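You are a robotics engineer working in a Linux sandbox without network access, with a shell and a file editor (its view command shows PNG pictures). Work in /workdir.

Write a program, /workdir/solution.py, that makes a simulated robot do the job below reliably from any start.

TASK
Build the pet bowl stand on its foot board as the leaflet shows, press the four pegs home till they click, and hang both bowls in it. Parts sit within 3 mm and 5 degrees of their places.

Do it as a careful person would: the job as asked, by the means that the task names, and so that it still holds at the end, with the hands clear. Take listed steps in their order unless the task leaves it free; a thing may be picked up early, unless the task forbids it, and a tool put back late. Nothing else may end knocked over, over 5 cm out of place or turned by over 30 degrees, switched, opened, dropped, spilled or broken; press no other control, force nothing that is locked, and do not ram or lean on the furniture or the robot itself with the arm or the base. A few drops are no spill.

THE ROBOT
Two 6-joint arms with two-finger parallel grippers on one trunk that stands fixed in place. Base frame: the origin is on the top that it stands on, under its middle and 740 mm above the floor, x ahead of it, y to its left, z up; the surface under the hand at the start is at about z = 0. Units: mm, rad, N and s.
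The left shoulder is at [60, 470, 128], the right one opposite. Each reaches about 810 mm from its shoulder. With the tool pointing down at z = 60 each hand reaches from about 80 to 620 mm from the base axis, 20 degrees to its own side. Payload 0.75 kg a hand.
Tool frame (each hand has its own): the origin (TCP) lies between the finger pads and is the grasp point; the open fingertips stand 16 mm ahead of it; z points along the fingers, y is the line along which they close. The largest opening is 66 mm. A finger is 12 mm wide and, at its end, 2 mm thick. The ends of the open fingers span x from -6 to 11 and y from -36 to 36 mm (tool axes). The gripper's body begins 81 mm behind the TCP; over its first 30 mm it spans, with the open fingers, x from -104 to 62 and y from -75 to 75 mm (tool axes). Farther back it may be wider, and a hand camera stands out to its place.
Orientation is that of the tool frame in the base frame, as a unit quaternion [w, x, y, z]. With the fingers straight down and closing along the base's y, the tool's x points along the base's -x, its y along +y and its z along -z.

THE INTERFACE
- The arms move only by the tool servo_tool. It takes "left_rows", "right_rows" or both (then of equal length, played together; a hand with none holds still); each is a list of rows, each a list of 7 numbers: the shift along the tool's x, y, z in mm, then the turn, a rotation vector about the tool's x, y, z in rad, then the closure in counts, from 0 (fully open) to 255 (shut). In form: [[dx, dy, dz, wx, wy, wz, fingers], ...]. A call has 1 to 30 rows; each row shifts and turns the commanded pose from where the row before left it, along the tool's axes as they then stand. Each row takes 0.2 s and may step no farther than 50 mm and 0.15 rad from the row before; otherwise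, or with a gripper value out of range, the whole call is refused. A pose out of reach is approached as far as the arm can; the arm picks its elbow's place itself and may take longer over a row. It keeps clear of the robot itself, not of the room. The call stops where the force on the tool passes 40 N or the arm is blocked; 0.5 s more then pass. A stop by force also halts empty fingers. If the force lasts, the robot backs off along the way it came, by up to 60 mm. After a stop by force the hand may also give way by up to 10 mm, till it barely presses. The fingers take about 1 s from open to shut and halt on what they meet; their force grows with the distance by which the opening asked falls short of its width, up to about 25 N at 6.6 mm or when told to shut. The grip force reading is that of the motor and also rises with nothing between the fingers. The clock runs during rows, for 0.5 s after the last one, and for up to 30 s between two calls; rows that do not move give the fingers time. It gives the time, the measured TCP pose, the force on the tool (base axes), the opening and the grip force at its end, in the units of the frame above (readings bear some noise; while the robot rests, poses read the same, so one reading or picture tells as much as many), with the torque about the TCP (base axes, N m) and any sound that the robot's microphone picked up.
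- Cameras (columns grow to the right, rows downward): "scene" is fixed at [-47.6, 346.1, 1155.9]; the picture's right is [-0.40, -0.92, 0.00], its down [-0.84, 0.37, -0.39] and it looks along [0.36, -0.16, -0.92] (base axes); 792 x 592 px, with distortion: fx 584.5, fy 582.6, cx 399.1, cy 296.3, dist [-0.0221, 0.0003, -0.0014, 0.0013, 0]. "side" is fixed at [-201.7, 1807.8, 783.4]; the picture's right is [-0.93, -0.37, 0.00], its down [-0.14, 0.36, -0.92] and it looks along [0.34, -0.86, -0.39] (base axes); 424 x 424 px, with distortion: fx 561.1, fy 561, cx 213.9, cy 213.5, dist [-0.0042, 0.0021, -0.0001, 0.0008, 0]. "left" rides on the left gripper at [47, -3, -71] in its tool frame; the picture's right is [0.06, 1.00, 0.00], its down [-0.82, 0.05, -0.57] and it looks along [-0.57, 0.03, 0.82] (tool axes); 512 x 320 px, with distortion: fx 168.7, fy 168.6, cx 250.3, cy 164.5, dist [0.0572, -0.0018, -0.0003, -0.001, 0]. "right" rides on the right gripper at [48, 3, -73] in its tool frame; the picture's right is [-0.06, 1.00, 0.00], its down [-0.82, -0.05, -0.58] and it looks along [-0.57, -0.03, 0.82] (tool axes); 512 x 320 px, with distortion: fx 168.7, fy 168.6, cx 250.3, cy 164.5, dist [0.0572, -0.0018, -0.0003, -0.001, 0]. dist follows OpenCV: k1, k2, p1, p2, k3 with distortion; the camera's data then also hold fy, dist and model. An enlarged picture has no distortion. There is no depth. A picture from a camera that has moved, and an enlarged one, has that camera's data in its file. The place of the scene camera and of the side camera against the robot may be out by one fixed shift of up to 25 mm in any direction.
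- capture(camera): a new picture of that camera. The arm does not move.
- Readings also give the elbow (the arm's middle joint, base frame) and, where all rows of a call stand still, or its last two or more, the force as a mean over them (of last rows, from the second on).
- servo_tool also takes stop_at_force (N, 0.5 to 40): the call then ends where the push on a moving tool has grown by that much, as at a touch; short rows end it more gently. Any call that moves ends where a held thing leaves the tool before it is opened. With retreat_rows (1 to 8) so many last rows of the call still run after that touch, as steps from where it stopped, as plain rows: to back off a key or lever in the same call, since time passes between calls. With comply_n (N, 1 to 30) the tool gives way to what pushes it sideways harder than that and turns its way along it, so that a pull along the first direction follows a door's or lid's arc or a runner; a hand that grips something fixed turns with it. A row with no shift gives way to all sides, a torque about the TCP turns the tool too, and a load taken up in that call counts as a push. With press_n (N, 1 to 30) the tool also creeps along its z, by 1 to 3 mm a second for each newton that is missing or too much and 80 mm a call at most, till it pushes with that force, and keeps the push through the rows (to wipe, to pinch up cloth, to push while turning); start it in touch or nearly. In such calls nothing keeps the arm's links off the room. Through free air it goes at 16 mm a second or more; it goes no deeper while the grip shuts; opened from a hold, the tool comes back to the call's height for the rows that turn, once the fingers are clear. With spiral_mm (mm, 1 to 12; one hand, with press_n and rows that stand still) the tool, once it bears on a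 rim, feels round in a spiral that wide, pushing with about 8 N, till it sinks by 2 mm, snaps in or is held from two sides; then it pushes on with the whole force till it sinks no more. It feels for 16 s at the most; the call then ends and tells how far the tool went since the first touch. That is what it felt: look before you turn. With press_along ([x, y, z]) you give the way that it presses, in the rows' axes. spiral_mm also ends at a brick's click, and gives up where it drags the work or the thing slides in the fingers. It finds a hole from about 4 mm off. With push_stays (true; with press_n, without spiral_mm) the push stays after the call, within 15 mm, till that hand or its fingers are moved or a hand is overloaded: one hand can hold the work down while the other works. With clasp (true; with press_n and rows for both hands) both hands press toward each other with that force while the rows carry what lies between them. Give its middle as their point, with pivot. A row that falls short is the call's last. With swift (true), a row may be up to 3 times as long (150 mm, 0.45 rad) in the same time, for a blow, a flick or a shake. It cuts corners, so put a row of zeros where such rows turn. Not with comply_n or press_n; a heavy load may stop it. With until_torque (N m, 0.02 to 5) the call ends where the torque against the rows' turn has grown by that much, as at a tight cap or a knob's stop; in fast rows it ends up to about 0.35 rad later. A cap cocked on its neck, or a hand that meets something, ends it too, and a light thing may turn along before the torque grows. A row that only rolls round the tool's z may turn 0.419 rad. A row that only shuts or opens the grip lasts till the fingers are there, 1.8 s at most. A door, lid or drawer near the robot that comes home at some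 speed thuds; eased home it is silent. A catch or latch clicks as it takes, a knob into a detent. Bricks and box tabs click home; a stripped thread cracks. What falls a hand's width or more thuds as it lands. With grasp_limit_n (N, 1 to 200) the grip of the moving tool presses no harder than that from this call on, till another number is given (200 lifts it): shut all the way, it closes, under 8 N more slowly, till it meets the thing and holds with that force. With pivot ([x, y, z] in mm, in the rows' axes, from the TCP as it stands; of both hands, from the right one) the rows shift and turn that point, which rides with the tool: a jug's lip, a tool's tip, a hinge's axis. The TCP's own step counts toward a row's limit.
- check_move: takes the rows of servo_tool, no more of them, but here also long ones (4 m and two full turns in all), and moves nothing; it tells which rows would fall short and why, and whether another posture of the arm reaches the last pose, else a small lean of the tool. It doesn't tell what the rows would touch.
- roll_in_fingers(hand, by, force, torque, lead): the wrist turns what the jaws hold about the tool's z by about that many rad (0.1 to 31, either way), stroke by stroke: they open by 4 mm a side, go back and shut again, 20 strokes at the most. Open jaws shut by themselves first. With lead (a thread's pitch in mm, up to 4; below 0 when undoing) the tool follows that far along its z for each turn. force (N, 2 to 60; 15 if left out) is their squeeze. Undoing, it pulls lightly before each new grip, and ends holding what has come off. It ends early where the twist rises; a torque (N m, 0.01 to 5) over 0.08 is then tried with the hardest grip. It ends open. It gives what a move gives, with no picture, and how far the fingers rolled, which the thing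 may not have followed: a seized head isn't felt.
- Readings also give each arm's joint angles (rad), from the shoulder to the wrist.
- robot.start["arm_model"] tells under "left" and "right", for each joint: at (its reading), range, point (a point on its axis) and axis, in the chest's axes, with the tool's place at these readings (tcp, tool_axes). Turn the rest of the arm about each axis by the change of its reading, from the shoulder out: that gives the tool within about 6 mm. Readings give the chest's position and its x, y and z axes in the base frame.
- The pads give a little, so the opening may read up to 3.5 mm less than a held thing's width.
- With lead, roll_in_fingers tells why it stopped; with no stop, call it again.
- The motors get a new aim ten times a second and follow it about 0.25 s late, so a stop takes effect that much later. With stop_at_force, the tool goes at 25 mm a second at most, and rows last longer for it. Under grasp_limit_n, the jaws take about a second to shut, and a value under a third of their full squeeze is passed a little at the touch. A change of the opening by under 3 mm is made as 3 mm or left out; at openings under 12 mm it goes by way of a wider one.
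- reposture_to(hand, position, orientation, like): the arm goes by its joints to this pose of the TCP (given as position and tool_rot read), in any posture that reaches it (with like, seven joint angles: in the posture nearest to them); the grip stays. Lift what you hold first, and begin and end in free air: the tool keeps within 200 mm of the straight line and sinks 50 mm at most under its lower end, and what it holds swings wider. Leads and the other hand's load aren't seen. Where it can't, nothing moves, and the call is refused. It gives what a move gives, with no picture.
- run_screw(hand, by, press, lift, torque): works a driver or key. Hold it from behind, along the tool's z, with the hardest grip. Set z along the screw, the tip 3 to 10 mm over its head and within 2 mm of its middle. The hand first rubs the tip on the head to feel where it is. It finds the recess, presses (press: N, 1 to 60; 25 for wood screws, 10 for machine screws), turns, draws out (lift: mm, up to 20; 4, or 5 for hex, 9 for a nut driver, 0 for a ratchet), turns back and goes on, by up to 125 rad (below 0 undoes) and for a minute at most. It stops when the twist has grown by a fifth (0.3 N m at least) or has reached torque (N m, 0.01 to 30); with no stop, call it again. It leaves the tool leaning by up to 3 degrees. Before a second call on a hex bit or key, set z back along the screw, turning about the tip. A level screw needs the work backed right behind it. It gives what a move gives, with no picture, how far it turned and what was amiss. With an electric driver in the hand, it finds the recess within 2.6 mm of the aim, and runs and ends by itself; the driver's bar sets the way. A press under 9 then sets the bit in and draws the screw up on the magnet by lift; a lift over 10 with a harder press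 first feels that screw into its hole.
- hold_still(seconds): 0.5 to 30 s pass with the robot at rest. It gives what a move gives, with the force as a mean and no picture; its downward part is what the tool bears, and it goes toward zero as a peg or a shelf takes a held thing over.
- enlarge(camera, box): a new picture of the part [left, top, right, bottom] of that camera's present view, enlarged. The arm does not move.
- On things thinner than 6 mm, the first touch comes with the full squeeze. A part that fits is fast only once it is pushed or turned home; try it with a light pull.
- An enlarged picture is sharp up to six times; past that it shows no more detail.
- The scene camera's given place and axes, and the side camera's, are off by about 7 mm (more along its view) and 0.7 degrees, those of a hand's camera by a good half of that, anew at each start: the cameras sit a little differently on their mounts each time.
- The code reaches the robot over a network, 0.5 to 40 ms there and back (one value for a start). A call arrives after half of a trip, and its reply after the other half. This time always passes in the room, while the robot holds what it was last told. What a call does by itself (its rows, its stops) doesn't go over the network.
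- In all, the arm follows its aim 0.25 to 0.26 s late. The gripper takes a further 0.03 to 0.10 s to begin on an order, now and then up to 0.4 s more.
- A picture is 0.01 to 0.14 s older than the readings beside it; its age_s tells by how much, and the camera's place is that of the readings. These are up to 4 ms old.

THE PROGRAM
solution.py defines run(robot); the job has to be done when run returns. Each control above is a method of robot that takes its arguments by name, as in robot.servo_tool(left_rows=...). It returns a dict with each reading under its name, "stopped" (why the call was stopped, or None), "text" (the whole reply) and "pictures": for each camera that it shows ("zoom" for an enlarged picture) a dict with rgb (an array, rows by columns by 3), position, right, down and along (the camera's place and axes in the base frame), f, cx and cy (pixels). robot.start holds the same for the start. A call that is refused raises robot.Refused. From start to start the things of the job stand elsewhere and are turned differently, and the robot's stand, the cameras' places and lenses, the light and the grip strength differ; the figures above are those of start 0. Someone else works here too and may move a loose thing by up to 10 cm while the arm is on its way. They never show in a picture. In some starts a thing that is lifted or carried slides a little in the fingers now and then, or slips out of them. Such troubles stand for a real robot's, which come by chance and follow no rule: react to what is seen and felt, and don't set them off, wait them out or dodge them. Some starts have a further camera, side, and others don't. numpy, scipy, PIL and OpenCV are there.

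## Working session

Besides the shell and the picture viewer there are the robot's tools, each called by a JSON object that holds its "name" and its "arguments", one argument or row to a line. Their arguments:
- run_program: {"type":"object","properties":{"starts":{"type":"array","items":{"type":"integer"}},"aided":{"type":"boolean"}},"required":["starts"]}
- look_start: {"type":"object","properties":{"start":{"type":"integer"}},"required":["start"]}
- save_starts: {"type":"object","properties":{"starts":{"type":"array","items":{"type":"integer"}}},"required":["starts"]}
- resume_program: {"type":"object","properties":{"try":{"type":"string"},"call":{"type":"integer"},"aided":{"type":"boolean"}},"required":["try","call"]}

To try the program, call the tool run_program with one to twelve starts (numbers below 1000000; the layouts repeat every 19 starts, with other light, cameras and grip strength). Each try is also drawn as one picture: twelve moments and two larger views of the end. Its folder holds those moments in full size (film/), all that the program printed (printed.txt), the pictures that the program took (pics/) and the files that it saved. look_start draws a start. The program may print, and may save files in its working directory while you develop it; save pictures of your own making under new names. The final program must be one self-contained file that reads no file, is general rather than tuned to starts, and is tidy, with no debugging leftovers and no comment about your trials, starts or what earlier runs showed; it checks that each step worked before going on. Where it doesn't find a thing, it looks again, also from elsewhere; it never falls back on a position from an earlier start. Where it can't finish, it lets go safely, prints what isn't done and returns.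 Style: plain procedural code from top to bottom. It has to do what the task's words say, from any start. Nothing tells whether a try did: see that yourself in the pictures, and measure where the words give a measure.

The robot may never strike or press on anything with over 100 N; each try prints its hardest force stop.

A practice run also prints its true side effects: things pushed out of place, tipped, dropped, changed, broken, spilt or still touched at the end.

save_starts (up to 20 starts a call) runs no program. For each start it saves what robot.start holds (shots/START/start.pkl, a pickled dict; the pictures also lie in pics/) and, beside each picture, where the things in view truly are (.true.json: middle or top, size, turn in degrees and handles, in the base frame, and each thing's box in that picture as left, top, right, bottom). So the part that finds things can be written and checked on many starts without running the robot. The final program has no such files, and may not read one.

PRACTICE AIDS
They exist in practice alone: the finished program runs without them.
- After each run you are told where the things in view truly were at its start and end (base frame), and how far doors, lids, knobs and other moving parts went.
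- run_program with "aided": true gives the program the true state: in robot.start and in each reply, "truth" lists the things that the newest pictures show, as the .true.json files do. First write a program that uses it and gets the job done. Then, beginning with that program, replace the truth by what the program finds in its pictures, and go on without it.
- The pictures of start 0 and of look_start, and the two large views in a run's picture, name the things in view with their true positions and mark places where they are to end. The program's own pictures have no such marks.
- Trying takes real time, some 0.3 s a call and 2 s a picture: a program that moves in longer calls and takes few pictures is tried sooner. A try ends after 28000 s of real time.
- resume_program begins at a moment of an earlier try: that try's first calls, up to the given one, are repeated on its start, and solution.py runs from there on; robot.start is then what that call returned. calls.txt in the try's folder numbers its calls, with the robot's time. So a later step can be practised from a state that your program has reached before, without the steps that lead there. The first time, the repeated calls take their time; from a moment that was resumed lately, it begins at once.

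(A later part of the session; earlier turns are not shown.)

```bash
cd /workdir && wc -l src/*.py && cat src/k_skill.py
```

```text
   157 src/a_kin.py
    70 src/b_solid.py
   133 src/c_fit.py
   226 src/d_loc.py
   103 src/e_parts.py
   151 src/f_find.py
   219 src/g_belief.py
   252 src/h_move.py
   198 src/i_map.py
   326 src/j_plan.py
   635 src/k_skill.py
   101 src/l_run.py
    12 src/tools.py
    75 src/x_dev.py
  2658 total


# ---------------------------------------------------------------- taking hold, passing on and letting go

def in_grip(name, shift, turn):
    """A spread given along and about the axes of the tool that holds a part. What is held by a curved edge rocks as well as swings."""
    rocks = {'top': EX, 'bowl': EX, 'peg': (EX + EZ) / 4}.get(kind_of(name), 0)
    return spread(things[name]['T'], shift, np.maximum(turn, rocks * turn[1]), pose(PINCH))


def sight(camera, name, slack):
    """Takes a close picture of a part, to correct where it and the things around it are."""
    view = take_picture(camera, corners_of(name, 20), 4)
    seen = recheck(view, name, slack)
    if seen and camera in SIDE:
        for other in nearby(camera, 3):
            if other != name:
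                observe(view, other, least=0.7)
    return seen, view


def close_in(hand, name, grasp, opening):
    """Brings the open fingers round a part, looking on the way; tells what went wrong, if anything."""
    set_fingers(hand, opening)
    planned = locate(name) @ grasp['T']
    trouble = travel(hand, solve(hand, backed(planned, STANDOFF), None, 0.05))
    for distance in (22, 0):
        if trouble:
            return trouble
        seen, view = sight(hand, name, spread(locate(name), (12, 12, 2), (2, 2, 8)))
        if seen is None:
            seen, view = sight('scene', name, spread(locate(name), (12, 12, 1), (1, 1, 8)))
        if seen is False:
            return 'not there'
        turned_over = seen and distance and 'twins' in SHAPES[kind_of(name)] and settle_twin(view, name)
        if turned_over or (not things[name]['parent'] and np.divide(gap(planned, locate(name) @ grasp['T']), (12, 12)).max() > 1):
            return 'lies otherwise'
        trouble = slide(hand, backed(locate(name) @ grasp['T'], distance + 2), 0.4 if distance else 0.15)
    if trouble:
        return trouble
    sight(hand, name, doubt(3, 3))
    settle(hand, locate(name) @ grasp['T'], PINCH, (1.5, 1.2, 2.5, 2.5))
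    return 'cannot get at it' if np.linalg.norm(shortfall(hand, locate(name) @ grasp['T'], PINCH)[:3]) > 7 else None


def take(hand, name, grasp):
    """Shuts the fingers on a part and lets it ride with the hand; tells if they met it."""
    if abs(grip(hand, 0) - grasp['width'] + 1.5) > 4.5:
        return False
    rehang(name, hand, 0)
    rolls = grasp.get('rolls', np.eye(4))
    things[name]['T'], square = rolls @ things[name]['T'], rolls @ inv(grasp['T'])
    loosen(name, in_grip(name, (1, 4, 1), (4, 2, 4)))
    expect(name, hand, square, spread(square, (50, 0.4, 50), (0.7, 50, 1.2), pose(PINCH)))
    things[name].update({'width': arms[hand]['width'], 'left in': None})
    return True


def back_off(hand, distance=STANDOFF):
    """Draws the open hand back along its fingers."""
    for way in (distance, distance / 2):
        trouble = slide(hand, backed(locate(hand), way), 0.3)
        if trouble != 'out of reach':
            return trouble
    return slide(hand, raised(locate(hand), 30), 0.3)


def still_held(hand):
    """Tells if the fingers still hold their part, and marks it lost if not."""
    name = held(hand)
    if arms[hand]['width'] > min(things[name]['width'] - 4, 0.5 * things[name]['width']):
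        return True
    rehang(name, None, 0)
    things[name]['lost'] = True
    return False


def see_load(hand):
    """Looks at how a part sits in the fingers, in which it may have slid and swung."""
    name = held(hand)
    loosen(name, in_grip(name, (1.5, 0.1, 1.5), (0.1, 2, 0.3)))
    return sight(hand, name, in_grip(name, (7, 0.3, 7), (1, 12, 1)))[0]


def pick(step):
    hand, name = step['hand'], step['name']
    withdraw(RESTING, [OTHER[hand]])
    trouble = close_in(hand, name, step['grasp'], step['opening'])
    if not trouble and not take(hand, name, step['grasp']):
        grip(hand, step['opening'])
        loosen(name, spread(locate(name), (5, 5, 0.5), (0.5, 0.5, 8)))
        trouble = 'missed'
    if trouble:
        if gap(locate(hand), locate(name) @ step['grasp']['T'])[0] < 40:
            back_off(hand)
        things[name]['lost'] = trouble == 'not there'
        return trouble
    trouble = slide(hand, raised(locate(hand), 50), 0.3)
    if not still_held(hand):
        return 'slipped out'
    see_load(hand)
    return trouble


def pass_on(step):
    giver, taker, name = step['hand'], OTHER[step['hand']], held(step['hand'])
    trouble = travel(giver, solve(giver, step['at'] @ inv(things[name]['T']), None, 0.03))
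    if not still_held(giver):
        return 'slipped out'
    see_load(giver)
    opening = min(66, step['grasp']['width'] + 24)
    trouble = trouble or close_in(taker, name, step['grasp'], opening)
    if not trouble and not take(taker, name, step['grasp']):
        grip(taker, opening)
        trouble = 'missed'
    if trouble:
        if gap(locate(taker), locate(name) @ step['grasp']['T'])[0] < 40:
            back_off(taker)
        return trouble
    grip(giver, min(66, arms[giver]['width'] + 24))
    back_off(giver)
    withdraw(RESTING, [giver])
    if not still_held(taker):
        return 'slipped out'
    see_load(taker)
    return None


def let_go(hand, opening, parent):
    """Takes the push off a part, opens the fingers and backs off."""
    name, q = held(hand), arms[hand]['q']
    play({hand: [q + lag(hand, q, np.zeros(6))] * 2})
    rehang(name, parent, 0)
    grip(hand, opening)
    back_off(hand)
    return name


def put_down(step):
    hand, name = step['hand'], held(step['hand'])
    withdraw(RESTING, [OTHER[hand]])
    tool_at = lambda height: raised(step['at'], height) @ inv(things[name]['T'])
    trouble = travel(hand, solve(hand, tool_at(45), None, 0.03))
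    if not still_held(hand):
        return 'slipped out'
    see_load(hand)
    trouble = trouble or slide(hand, tool_at(4), 0.2)
    if trouble:
        return trouble
    settle(hand, tool_at(3), PINCH, (6, 1.5, 2, 10), 3)
    dip(hand, PINCH, locate(name)[2, 3] - step['at'][2, 3] + 1)
    let_go(hand, step['opening'], None)
    loosen(name, spread(locate(name), (2, 2, 2), (3, 3, 4)))
    rest = pose(locate(name)[:3, 3] * [1, 1, 0] + step['at'][2, 3] * EZ, step['at'][:3, :3])
    expect(name, None, rest, spread(rest, (1e3, 1e3, 0.3), (0.5, 0.5, 1e3)))
    if sight(hand, name, spread(rest, (10, 10, 1), (1, 1, 15)))[0] is False:
        things[name]['lost'] = True
    return None


def set_aside(hand):
    """Lays what a hand holds on a free piece of the bench, as flat as it can, however it sits in the fingers."""
    name, rng, found = held(hand), np.random.default_rng(0), []
    walls = walls_of(room_bodies([name])[1:] + arm_bodies(OTHER[hand]))
    for x, y, *lean in rng.uniform((150, -380, -1.6, -1.6), (520, 600, 1.6, 1.6), (2500, 4)):
        T = facing((x, y, 0), (*lean, -1), rng.normal(size=3))
        bodies = part_bodies(name, T @ things[name]['T']) + hand_bodies(T, 66)
        T = raised(T, 3 - min(apply(U, s['skin'])[:, 2].min() for s, U in bodies))
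        q = solve(hand, T) if over_ground(name, T @ things[name]['T']) else None
        if q is not None:
            found.append(((T @ things[name]['T'])[2, 3] / 8 + strain(q), T, q))
    for _, T, q in sorted(found, key=lambda f: f[0]):
        if room_at(hand, q, walls, 66, load_of(hand)) > 25 and not travel(hand, solve(hand, raised(T, 45), q)):
            slide(hand, T, 0.2)
            let_go(hand, min(66, arms[hand]['width'] + 28), None)
            things[name]['lost'] = True
            return


# ---------------------------------------------------------------- fitting a part into its seat

def dip(hand, point, distance):
    """Lowers a point of the tool by the shoulder alone, so that the other joints stay stuck where they are."""
    q = arms[hand]['q']
    start = ik(hand, arms[hand]['aim'], q)
    aim = start.copy()
    aim[1] = max(start[1] + 0.002, q[1] - distance / jacobian(hand, joints(hand), point)[2, 1] + lag(hand, q, np.ones(6))[1])
    return play({hand: [start + share * (aim - start) for share in (0.5, 0.8, 1, 1)]})


def bear_down(hand, T, point, force, rows=4):
    """Commands the tool to T and so much farther that, held up there, it pushes straight down with this force."""
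    q, start = solve(hand, T, joints(hand), 0.0), ik(hand, arms[hand]['aim'], arms[hand]['q'])
    if q is None:
        return 'out of reach'
    J = jacobian(hand, q, point)
    ways = np.sign(np.linalg.solve(J, [0, 0, -1, 0, 0, 0]) * [0, 1, 1, 0, 1, 0])
    aim = q - arms[hand]['offsets'] + lag(hand, q, ways) - force * J[2] / STIFFNESS / 1000
    return play({hand: [start + (aim - start) * min(1.0, (k + 1) / rows) for k in range(rows + 1)]})


def push_of(hand):
    return state['reply'][hand + '_contact_force'][2]


def feet_of(kind):
    """The points of a part that have to find their way down."""
    x, _, z = SHAPES[kind]['half']
    level = {'top': CORNERS, 'bowl': [59 * R[:2, 0] for R in SPINS[::2]]}.get(kind, [(3 - x, 0), (x - 3, 0)] if 'rail' in kind else [(0, 0)])
    return np.c_[level, np.full(len(level), -z)]


def misfit(name, index):
    """How far each foot of a part is from where it belongs, along the seat's axes."""
    return np.array([apply(inv(seat_pose(index, foot)) @ locate(name), foot) - foot for foot in feet_of(kind_of(name))])


def proud(name, index):
    return misfit(name, index)[:, 2]


def over_seat(name, index, height, aside=(0, 0), foot=None, rise=0.0):
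    """The tool pose that holds a part so high above its seat; or one foot of a rail, with the other end higher by rise."""
    lean = np.eye(4) if foot is None else pose(foot, rot(EY * rise / (2 * foot[0]))) @ pose(-foot)
    return seat_pose(index, foot) @ pose((*aside, height)) @ lean @ inv(things[name]['T'])


def watch(hand, name, index, busy, anew=False):
    """Takes an empty hand to where its camera sees a seat from the side (anew: another), past the solids of the busy arm; tells if it could."""
    rng, seat, feet, lens = np.random.default_rng(int(state['reply']['t'])), seat_pose(index), feet_of(kind_of(name)), state['lens'][hand]
    walls, blinds = walls_of(room_bodies()), walls_of(room_bodies([name]) + busy)
    points = apply(seat, np.vstack([feet * [share, share, 1] + EZ * (SEATS[index]['depth'] + up) for share in (1, 0.6) for up in (3, 16)]))
    target, mount, found, best = points.mean(0), things[hand + ' camera']['T'], [], None
    for turn, slope, distance, u, v in rng.uniform((-1.9, 0.3, 200, -1.0, -0.6), (1.9, 0.9, 600, 1.0, 0.2), (1500, 5)):
        back = unit(rot(EZ * turn) @ unit((SHOULDER[hand] - target) * [1, 1, 0]) + EZ * slope)
        eye = facing(target + back * distance, -back, rng.normal(size=3)) @ inv(facing((0, 0, 0), (u, v, 1), EY))
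        q = solve(hand, eye @ inv(mount), None, 0.15)
        if q is not None:
            endwise = len(feet) == 2 and (back @ seat[:3, 0]) ** 2
            same = anew and back @ unit(locate(hand + ' camera')[:3, 3] - target) > 0.87
            found.append((distance / 300 + 2 * (endwise + same) + 0.3 * u * u + strain(q) + 0.3 * np.abs(q - joints(hand)).max(), q, eye))
    for cost, q, eye in sorted(found, key=lambda f: f[0]):
        if best is None or cost < best[0]:
            own = walls_of(hand_bodies(eye @ inv(mount), arms[hand]['width'])[:8], 3)
            seen = in_picture(lens, project(dict(lens, T=eye), points), 20) & ~screened(np.concatenate([blinds, own]), points, eye[:3, 3])
            cost += 4 * (1 - seen.mean())
            if seen.mean() > 0.4 and (best is None or cost < best[0]) and room_at(hand, q, walls) > 35 and room_at(hand, q, walls_of(busy), enough=70) >= 70:
                best = cost, q
    return best is not None and not travel(hand, best[1])


def dragged(other, name):
    """Tells if a held rail reaches into another part, which then gives way to it."""
    return things[name]['parent'] in SIDE and 'rail' in kind_of(name) and clearance(part_bodies(name), walls_of(part_bodies(other))) < -1


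def board_slack(shift):
    return spread(locate('board'), (shift, shift, 0), (0, 0, shift / 3))


def judge(view, name, index):
    """Observes the board, the parts that make a seat and the part for it; in a wide picture, others too. Lists which were found."""
    verdicts, mates = [], [state['seated'][m] for m, _ in SEATS[index]['mates']]
    for other in dict.fromkeys(['board'] + mates + [name] + view['others']):
        if other == 'board' and kind_of(name) == 'leg':
            verdicts.append((other, recheck(view, other, board_slack(3), None, 0.68)))
        elif other == name and kind_of(name) == 'peg':
            seen = observe(view, name, least=0.75)
            verdicts.append((name, None if seen and end_on(apply(inv(locate(name)), view['T'][:3, 3])) else seen))
        elif other in ('board', name) or not dragged(other, name):
            verdicts.append((other, observe(view, other, least=0.65)))
    return verdicts


def see_fit(name, index, cameras):
    """Looks at a part and its seat together, with each camera that faces them; where they disagree, each gets the first word in turn.

    Tells if the part was seen, and what share of the looks at the stand found it in its place."""
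    mouth = [apply(locate('board'), p) + EZ * (SEATS[index]['depth'] - SHAPES[kind_of(name)]['half'][2]) for _, p in SEATS[index]['mates']]
    points = np.vstack([corners_of(name, 5)] + [np.array(mouth) + 25 * way * e for way in (1, -1) for e in (EX, EY)])
    on_board = lambda: apply(inv(locate('board')), corners_of(name))
    views, outcomes, before, was = [], [], snapshot(), on_board()
    for camera, most in cameras:
        lens, ahead = state['lens'][camera], apply(inv(locate(camera + ' camera')), points)
        if camera not in SIDE or (in_picture(lens, pixels(lens, ahead)) & (np.linalg.norm(ahead, axis=1) < 750)).mean() >= 0.2:
            views.append(dict(take_picture(camera, points, most), others=nearby(camera, 3) * (most == 1)))
    for first in range(max(1, len(views))):
        go_back(*before)
        verdicts = [verdict for view in views[first:] + views[:first] for verdict in judge(view, name, index)]
        moved = np.linalg.norm(on_board() - was, axis=1).max()
        outcomes.append((verdicts.count((name, True)) - moved / 100, snapshot(), verdicts))
        if moved < 2 or (name, False) not in verdicts:
            break
    _, after, verdicts = max(outcomes, key=lambda outcome: outcome[0])
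    go_back(*after)
    stand = [seen for other, seen in verdicts if seen is not None and other in state['seated'].values()]
    return (name, True) in verdicts, np.mean(stand or [1])


def reseat(index):
    """Forgets all about a built-in part but that it is in its seat, with the play that it has there."""
< truncated lines 318-358 >
...ER[hand], name, index, arm_bodies(hand), True) and see_held(name, index, cameras)):
            return 'out of sight'
        q, point = solve(hand, goal(), joints(hand), 0.0), apply(things[name]['T'], foot)
        if q is None or tilt_of(goal()) > 58:
            return 'swung in the fingers'
        q[1] -= 3.5 / max(120, -jacobian(hand, q, point)[2, 1])
        settle(hand, things[hand + ' base']['T'] @ fk(hand, q) @ things[hand]['T'], point, within)
    return None


def hover(hand, name, index, above, goal, foot, free=False):
    """Takes a held part to the tool pose above, and lines it up from there; tells what went wrong, if anything."""
    trouble = 'swung in the fingers' if tilt_of(above) > 58 else slide(hand, above, 0.15, free=free)
    return trouble or line_up(hand, name, index, goal, foot) if still_held(hand) else 'slipped out'


def held_up(hand, name, index):
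    """After a move down, tells which feet have been held up, so that they swung in the fingers: all, if the part is out of sight."""
    before = proud(name, index)
    loosen('board', board_slack(0.5 * (kind_of(name) == 'leg')))
    if not see_held(name, index, [(OTHER[hand], 6), (hand, 1)], 0.7, 4):
        return np.ones(len(before), bool)
    swing = proud(name, index) - before
    return swing - swing.mean() > 1.5


def feet_out(hand, name, index):
    """After a move down, tells which feet have not gone in, and if one is stuck."""
    stuck = held_up(hand, name, index)
    return proud(name, index) > SEATS[index]['depth'] - np.where(stuck, 6, 2.6), stuck.any()


def lower(hand, name, index, height):
    """Lets a part down in its seat, step by step, till it is at a height or sinks no more; tells which feet are out."""
    stalls, out = 0, np.zeros(len(proud(name, index)), bool)
    while stalls < 3 and not out.any() and proud(name, index).mean() > height + 1.0:
        before = proud(name, index).mean()
        if slide(hand, over_seat(name, index, max(height - 1 - stalls, before - 9)), 0.1, free=False):
            break
        pushes = push_of(hand) > 12
        out, stuck = feet_out(hand, name, index)
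        stalls += (proud(name, index).mean() > before - 1) + 2 * pushes + 3 * stuck
    return out


def insert(hand, name, index):
    """From above its seat, lines a leg or a peg up and lowers it in; tells what went wrong, if anything."""
    kind, depth, height = kind_of(name), SEATS[index]['depth'], LET_GO_ABOVE.get(kind_of(name), 0)
    foot = feet_of(kind)[0]
    for attempt in range(8):
        aside = (rot(EZ * (2.4 * attempt + len(state['mishaps']))) @ EX)[:2] * 0.6 * np.sqrt(max(0, attempt - 1))
        goal = lambda height=depth: over_seat(name, index, height, aside)
        trouble = hover(hand, name, index, goal(depth + 6), goal, foot, not attempt)
        if trouble:
            return trouble
        point = apply(things[name]['T'], foot)
        for _ in range(2):
            if proud(name, index)[0] > depth - 2.8:
                dip(hand, point, proud(name, index)[0] - depth + 4.5)
        if feet_out(hand, name, index)[0].any() and kind == 'leg':
            feel_in(hand, 5, 6)
            if not still_held(hand):
                return 'slipped out'
            shaken(hand, index, 2)
            see_load(hand)
            see_fit(name, index, [(OTHER[hand], 6), (hand, 1), ('scene', 6)])
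        if proud(name, index)[0] < depth - 2.6:
            lower(hand, name, index, height)
            if proud(name, index)[0] < (depth - 9 if kind == 'peg' else 5):
                return None
        shaken(hand, index, 0.5)
    return 'does not go in'


def insert_rail(hand, name, index):
    """Puts a rail into its two slots aslant, one end after the other, each with its shoulder held clear.

    A dip lowers the end farther from the arm's shoulder more, so that end waits higher and goes in last."""
    depth, feet = SEATS[index]['depth'], feet_of(kind_of(name))
    out, misses, tenon = np.ones(2, bool), [0, 0], 5 if kind_of(name) == 'cross rail' else 7
    for _ in range(10):
        levers = np.maximum(120, [-jacobian(hand, joints(hand), apply(things[name]['T'], foot))[2, 1] for foot in feet])
        out |= levers > 1.5 * levers[out].min()
        end = levers.argmin() if out.all() else out.argmax()
        ratio = levers[1 - end] / levers[end]
        rise = 3.5 + 5.5 * ratio if out.all() else -max(9, 4 + 4.8 * ratio)
        clear = tenon * (0.4 + 0.2 * (misses[end] > 2) if out.all() else 0.24)
        aside = -np.sign(feet[end, 0]) * clear, (0, 0.6, -0.6, 1.4, -1.4, 0, 2.3, -2.3)[misses[end] % 8]
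        goal = lambda height=depth: over_seat(name, index, height, aside, feet[end], rise)
        trouble = hover(hand, name, index, goal(depth + 4), goal, feet[end])
        if trouble:
            return trouble
        for _ in range(2):
            if proud(name, index)[end] > depth - 3.5 and push_of(hand) < 10:
                dip(hand, apply(things[name]['T'], feet[end]), proud(name, index)[end] - depth + 5)
        out = feet_out(hand, name, index)[0]
        misses[end] += out[end]
        if not out.any():
            out = lower(hand, name, index, 2)
            if not out.any():
                return None
        if out[end]:
            shaken(hand, index, 0.3)
            loosen(name, doubt((2.5, 0, 0), 0))
    return 'does not go in'


def lay_on(hand, name, index):
    """Lines the top or a bowl up just above where it is to rest, and lets it down."""
    height, feet = LET_GO_ABOVE.get(kind_of(name), 0), feet_of(kind_of(name))
    for attempt in range(3):
        goal = lambda up=0.5: over_seat(name, index, height + up)
        trouble = hover(hand, name, index, goal(6), goal, feet.mean(0), not attempt)
        if trouble:
            return trouble
        if proud(name, index).min() > height + 1:
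            dip(hand, apply(things[name]['T'], feet.mean(0)), proud(name, index).min() - height - 0.3)
        if (np.abs(misfit(name, index)[:, :2]) < 3 * CENTRED[kind_of(name)]).all():
            break
    return None


def pressing_pose(hand, target):
    """The best posture, with its cost, in which a hand's shut fingertips stand on a point; they lean only as far as the reach needs."""
    out, walls, found = unit((target - SHOULDER[hand]) * [1, 1, 0]), walls_of(room_bodies()), []
    for lean, roll in itertools.product((0, 8, 16, 24, 31, 38), range(0, 360, 45)):
        T = facing(target, out * np.tan(np.radians(lean)) - EZ, np.cross(EZ, out)) @ turned(EZ, roll)
        tip = FINGERTIP - EX * np.clip(30 * T[2, 0], -3.5, 3.5)
        low, high = (solve(hand, raised(T @ pose(-tip), up)) for up in (0, 40))
        if low is not None and high is not None:
            found.append(((lean / 25) ** 2 + strain(high) + 0.1 * np.abs(high - joints(hand)).max(), hand, T @ pose(-tip), tip))
    clear = (f for f in sorted(found, key=lambda f: f[0]) if room_at(hand, solve(hand, raised(f[2], 8)), walls, 0) > 4)
    return next(clear, (np.inf, None, None, None))


def poise(hand, name, index, aimed):
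    """Brings the shut fingertips of the better placed hand above a point: that hand, its pose on the point and its tip, or None."""
    _, hand, T, tip = min((pressing_pose(h, aimed) for h in SIDE), key=lambda option: option[0] + 0.4 * (option[1] != hand))
    if hand and room_at(hand, solve(hand, T), walls_of(arm_bodies(OTHER[hand])), 0, enough=70) < 70:
        withdraw(RESTING, [OTHER[hand]])
    if not hand or travel(hand, solve(hand, raised(T, 40))):
        return None
    see_fit(name, index, [(hand, 1)])
    grip(hand, 0)
    return hand, T, tip


def lift_off(hand):
    slide(hand, raised(locate(hand), 45), 0.2, free=False)
    grip(hand, 66)
    return hand


def press(hand, name, index):
    """Presses straight down on the highest foot of a part with shut fingertips, harder each time, till it is home; tells which hand did it."""
    kind, end = kind_of(name), proud(name, index).argmax()
    x, y, z = feet_of(kind)[end]
    point = np.array((10, -10, -z) if kind == 'leg' else (x - 20 * np.sign(x) * ('rail' in kind), y, -z))
    aimed = apply(locate(name), point)
    ready = poise(hand, name, index, aimed)
    if not ready:
        return hand
    hand, T, tip = ready
    goal = lambda height: pose(apply(locate(name), point) - aimed + EZ * height) @ T
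    if not slide(hand, goal(6), 0.15):
        see_fit(name, index, [(hand, 1)])
        settle(hand, goal(3), tip, (1.0, 1.5, 3, 10))
        for force in () if dip(hand, tip, 4) else PUSHES[kind]:
            if bear_down(hand, goal(-proud(name, index)[end]), tip, force) or state['clicks']:
                break
    return lift_off(hand)


def needed_push(name, index):
    """The level push that the top or a bowl needs most: which feet it is to move, and how far along the seat's axes."""
    modes = [(slice(0, 4), EX), (slice(0, 2), EY), (slice(2, 4), EY)] if name == 'top' else [(slice(None), EX + EY)]
    return max(((feet, -misfit(name, index)[feet].mean(0) * axes) for feet, axes in modes), key=lambda mode: np.linalg.norm(mode[1]))


def centre(hand, name, index):
    """Nudges the top or a bowl toward its place with shut fingertips, from inside its round, looking after each nudge; tells which hand did it."""
    kind, (feet, push) = kind_of(name), needed_push(name, index)
    along = unit(push)
    middle, radius, slope = ((70 * np.sign(feet_of(kind)[feet, 0].mean() + along[0]), 0, 7), 56.5, 0) if kind == 'top' else (20.5 * EZ, 53.3, 0.2)
    wall = [middle + (radius + slope * z) * rot(EZ * a) @ along + EZ * z for a in np.arange(-0.5, 0.5, 0.015) for z in range(-13, 1)]
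    way, short = unit(seat_pose(index)[:3, :3] @ along * [1, 1, 0]), lambda: -misfit(name, index)[feet].mean(0) @ along
    ready = poise(hand, name, index, apply(locate(name), middle + 35 * along))
    if not ready:
        return hand
    hand, T, tip = ready
    goal = lambda reach: pose(reach * way - 8 * EZ) @ T
    fingers = walls_of(hand_bodies(goal(0), 0)[:8])
    touch = lambda: next((s for s in np.arange(-20, 40, 0.2) if heights(fingers, apply(locate(name), wall) - s * way).max(1).min() < 0), 0)
    if not slide(hand, raised(goal(touch() - 7), 16)) and not slide(hand, goal(touch() - 7), 0.15):
        see_fit(name, index, [(hand, 1)])
        reach = touch() + short() - 2
        for _ in range(8):
            settle(hand, goal(reach), tip, (0.5, 2.5, 3, 10), 3)
            loosen(name, doubt((0.8, 0.8, 0), (0, 0, 0.25)))
            if not see_fit(name, index, [(hand, 1), ('scene', 6)])[0] or short() < 0.45 * CENTRED[kind]:
                break
            reach += min(short(), 1.3)
        slide(hand, goal(reach - 8), 0.15)
    return lift_off(hand)


def inspect(hand, name, index):
    """With the hand off it, finds how a part has come to rest in its seat; tells if it showed there."""
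    half, depth, high = np.array(SHAPES[kind_of(name)]['half'][1::-1]), SEATS[index]['depth'], max(0, proud(name, index).mean())
    shaken(hand, index, 0.7)
    likely = (2, 2, 4) if kind_of(name) == 'bowl' else (1 + (name == 'top'), 0.7 * high, 1 + 0.6 * high)
    for play, height, fall in (likely, (likely[0] + 2, depth / 2, 2 + depth / 3)):
        if depth:
            hang(name, 'board', inv(locate('board')) @ raised(seat_pose(index), height), 0)
        loosen(name, doubt((play, play, fall), np.minimum(np.degrees(np.r_[fall / half, play / half[1]]), (1.5 * play, 5 * play, 2 * play))))
        seen = see_fit(name, index, [(OTHER[hand], 6), (hand, 1), ('scene', 6)])[0]
        cov = relative(name, 'board')[2]
        if (not seen or np.sqrt(cov[2, 2] + cov[4, 4] * half[1] ** 2) > 0.9) and watch(hand, name, index, arm_bodies(OTHER[hand])):
            seen |= see_fit(name, index, [(hand, 1), (hand, 6)])[0]
        if seen:
            return True
    return False


def astray(name, index):
    """Tells if a part lies beside its seat or on it, has sunk past it or is turned the wrong way."""
    kind, high = kind_of(name), proud(name, index)
    if 'twins' in SHAPES[kind] and any(settle_twin(take_picture(c, corners_of(name, 5), 4), name) for c in ('scene', *SIDE)):
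        return True
    off = np.abs(misfit(name, index)[:, :2]).max(0) - 0.2 * high.max()
    return (off > LEEWAY[kind]).any() or high.max() > max(SEATS[index]['depth'] - 3, 4) or high.mean() < -4


def make_sure(hand, name, index):
    """Checks a part that has been let go in its seat, and presses or nudges it home; tells what is wrong, if anything.

    Before a part counts as astray, it is looked at from another side."""
    kind, doubted, presses = kind_of(name), False, 0
    for attempt in range(8 if kind in CENTRED else 5):
        seen = inspect(hand, name, index)
        if not seen or astray(name, index):
            if doubted:
                things[name]['lost'] = not seen
                return 'not in its seat'
            doubted = True
            watch(hand, name, index, arm_bodies(OTHER[hand]), True)
            shaken(hand, index, 3)
        elif kind == 'peg' or (kind in PUSHES and proud(name, index).max() > min(2.6, 1.5 + (kind == 'bowl') + 0.5 * presses)):
            hand, presses = press(hand, name, index), presses + 1
            if kind == 'peg' and state['clicks']:
                return None
        elif kind in CENTRED and np.linalg.norm(needed_push(name, index)[1]) > CENTRED[kind] * (1 + 0.1 * attempt):
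            hand = centre(hand, name, index)
        else:
            return None
    return 'does not go home'


def book(hand, name, index):
    """Counts a part as built in, once it is surely home; else tells what is wrong."""
    trouble = make_sure(hand, name, index)
    if trouble:
        rehang(name, None, 0)
    else:
        state['seated'][index] = name
        reseat(index)
    return trouble


def place(step):
    hand, index, name = step['hand'], step['seat'], held(step['hand'])
    kind, depth = kind_of(name), SEATS[index]['depth']
    state['clicks'] = 0
    turn_frame(name, step['turn'])
    withdraw(RESTING, [OTHER[hand]])
    trouble = travel(hand, solve(hand, over_seat(name, index, depth + 30), None, 0.03))
    if not still_held(hand):
        return 'slipped out'
    if trouble:
        return trouble
    see_load(hand)
    low = solve(hand, over_seat(name, index, depth / 2), joints(hand), 0.0)
    watch(OTHER[hand], name, index, arm_bodies(hand, low) + arm_bodies(hand))
    if see_fit(name, index, [(hand, 1), ('scene', 6), (OTHER[hand], 1)])[1] < 0.3 and step['blame'] not in state['mishaps']:
        return 'the stand is not where it was'
    trouble = (insert_rail if 'rail' in kind else insert if kind in ('leg', 'peg') else lay_on)(hand, name, index)
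    if trouble:
        if held(hand):
            slide(hand, raised(locate(hand), depth + 25 - proud(name, index).min()), 0.15, free=False)
            shaken(hand, index, 1)
        return trouble
    let_go(hand, step['opening'], 'board')
    things[name]['left in'] = hand, index
    return book(hand, name, index)
```

```bash
cd /workdir && sed -n 314,362p src/k_skill.py; cat src/l_run.py
```

```text
    loosen(hand, WOBBLE)
    loosen('board', board_slack(shift))
    for mate in {m for m, _ in SEATS[index]['mates']} - {0}:
        reseat(mate)


def feel_in(hand, width, force):
    """Presses straight down and feels round for the opening, then takes the push off."""
    row = [0, 0, 0, 0, 0, 0, arms[hand]['closure']]
    note_reply(state['robot'].servo_tool(**{hand + '_rows': [row] * 2}, press_n=force, spiral_mm=width,
                                         press_along=(-locate(hand)[2, :3]).tolist()))
    reset_command(hand)


def see_held(name, index, cameras, slip=0.0, swing=0.0):
    """Looks at a part held at its seat, allowing for ever more slip and swing in the fingers till it shows; tells if it did."""
    for slip, swing in ((slip, swing), (3, 10), (2, 20)):
        loosen(name, in_grip(name, (slip, slip / 10, slip), (swing / 40, swing, swing / 15)))
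        if see_fit(name, index, cameras)[0]:
            return True
    return False


def line_up(hand, name, index, goal, foot):
    """Holds a foot of a part just above where goal() puts it, so that a dip brings it there; tells what went wrong, if anything."""
    length = SHAPES[kind_of(name)]['half'][0]
    within = (0.6, 1.3, min(1.5, np.degrees(1.5 / length)), min(1.5, np.degrees(1.0 / length)))
    for cameras in ([(OTHER[hand], 6), (hand, 1), ('scene', 6)], [(OTHER[hand], 6), (hand, 4)]):
        if not see_held(name, index, cameras) and not (watch(OTHER[hand], name, index, arm_bodies(hand), True) and see_held(name, index, cameras)):
            return 'out of sight'
        q, point = solve(hand, goal(), joints(hand), 0.0), apply(things[name]['T'], foot)
        if q is None or tilt_of(goal()) > 58:
            return 'swung in the fingers'
        q[1] -= 3.5 / max(120, -jacobian(hand, q, point)[2, 1])
        settle(hand, things[hand + ' base']['T'] @ fk(hand, q) @ things[hand]['T'], point, within)
    return None


def hover(hand, name, index, above, goal, foot, free=False):
    """Takes a held part to the tool pose above, and lines it up from there; tells what went wrong, if anything."""
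    trouble = 'swung in the fingers' if tilt_of(above) > 58 else slide(hand, above, 0.15, free=free)
    return trouble or line_up(hand, name, index, goal, foot) if still_held(hand) else 'slipped out'


def held_up(hand, name, index):
    """After a move down, tells which feet have been held up, so that they swung in the fingers: all, if the part is out of sight."""
    before = proud(name, index)
    loosen('board', board_slack(0.5 * (kind_of(name) == 'leg')))
    if not see_held(name, index, [(OTHER[hand], 6), (hand, 1)], 0.7, 4):


# ---------------------------------------------------------------- the job

STEPS = {'pick': pick, 'pass': pass_on, 'put down': put_down, 'place': place}


def gather_anywhere(view, kinds):
    """Enters missing parts that lie on the bench, on the board or on the top."""
    for base, kind in itertools.product([None] + [name for name in parts('board', 'top') if not things[name]['lost']], kinds):
        if not base or SHAPES[kind]['material'] not in ('board', SHAPES[base]['material']):
            gather(view, [kind], base)


def look_for(kinds):
    """Searches till no part of these kinds is missing: from above with the arms out of the way, then with the hands' cameras."""
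    for posture in (PARKED, RESTING):
        gather_anywhere(survey(posture), kinds)
        if not any(map(missing, kinds)):
            return
    for hand in SIDE:
        tried, middle = [], np.array([330, -250.0 * SIDE[hand], 0])
        for target in [locate(name)[:3, 3] for name in parts('board')] * 3 + [middle + (x, y, 0) for x in (-130, 130) for y in (-170, 170)]:
            q = viewpoint(hand, target, 300, tried) if any(map(missing, kinds)) else None
            if not travel(hand, q):
                tried.append(q)
                view = take_picture(hand, target + np.array(list(itertools.product((-150, 150), (-150, 150), [0]))), 3, 1.2)
                for name in nearby(hand, 3):
                    observe(view, name, least=0.7)
                gather_anywhere(view, kinds)
        withdraw(RESTING, [hand])


def kind_due():
    return next((seat['kind'] for index, seat in enumerate(SEATS) if index not in state['seated']), None)


def next_step():
    """Plans for the part in hand, else for one that the stand would hem in, else for those whose turn it is."""
    in_hand = [held(hand) for hand in SIDE if held(hand)]
    early = [name for name in loose_parts('long rail', 'end rail', 'cross rail', 'peg', 'bowl')
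             if not in_hand and len(state['seated']) == 1 and things[name]['handled'] < 2 and hemmed_in(name)]
    for names in [in_hand] if in_hand else [[name] for name in early] + [loose_parts(kind_due())]:
        for squeeze in (0, 3, 6) if names else ():
            step = plan(names, squeeze)
            if step:
                return step
    return None


def free_hands():
    for hand in SIDE:
        if held(hand):
            set_aside(hand)


def carry_out(step):
    """Does a step. After a mishap, that way is shunned, and what may have moved is looked at again.

    A part that is missing where it seemed to have gone astray may be in its seat after all."""
    name = step.get('name') or held(step['hand'])
    trouble = STEPS[step['do']](step)
    things[name]['handled'] += step['do'] in ('pass', 'put down')
    if trouble:
        state['mishaps'][step['blame']] = shunned(*step['blame']) + (0.05 if trouble == 'lies otherwise' else 0.5)
    hand, index = things[name].get('left in') or (None, 0)
    if things[name]['lost'] and step['do'] == 'pick' and index not in state['seated']:
        hang(name, 'board', inv(locate('board')) @ seat_pose(index), doubt(1, 1), lost=False)
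        book(hand, name, index)
    if things[name]['lost']:
        look_for([kind_of(name)])
    elif trouble and step['do'] == 'place':
        survey()


def build():
    """Fills the seats in the leaflet's order, planning each step afresh from what is known."""
    searches = 0
    while kind_due() and sum(state['mishaps'].values()) < 15 and searches < 3:
        step = next_step()
        searches = 0 if step else searches + 1
        if step:
            carry_out(step)
        else:
            free_hands()
            look_for([kind_due()])


def run(robot):
    begin(robot)
    try:
        look_for([kind for kind in SHAPES if kind != 'holder'])
        note_ground()
        if not missing('board') and all(calibrate(hand) or calibrate(hand) for hand in SIDE):
            build()
    except robot.Refused as refusal:
        print('The robot refused a call:', refusal)
    free_hands()
    withdraw(RESTING)
    left = [seat['kind'] for index, seat in enumerate(SEATS) if index not in state['seated']]
    print('Not built in: ' + ', '.join(left) if left else 'The stand is built and both bowls hang in it.')
```

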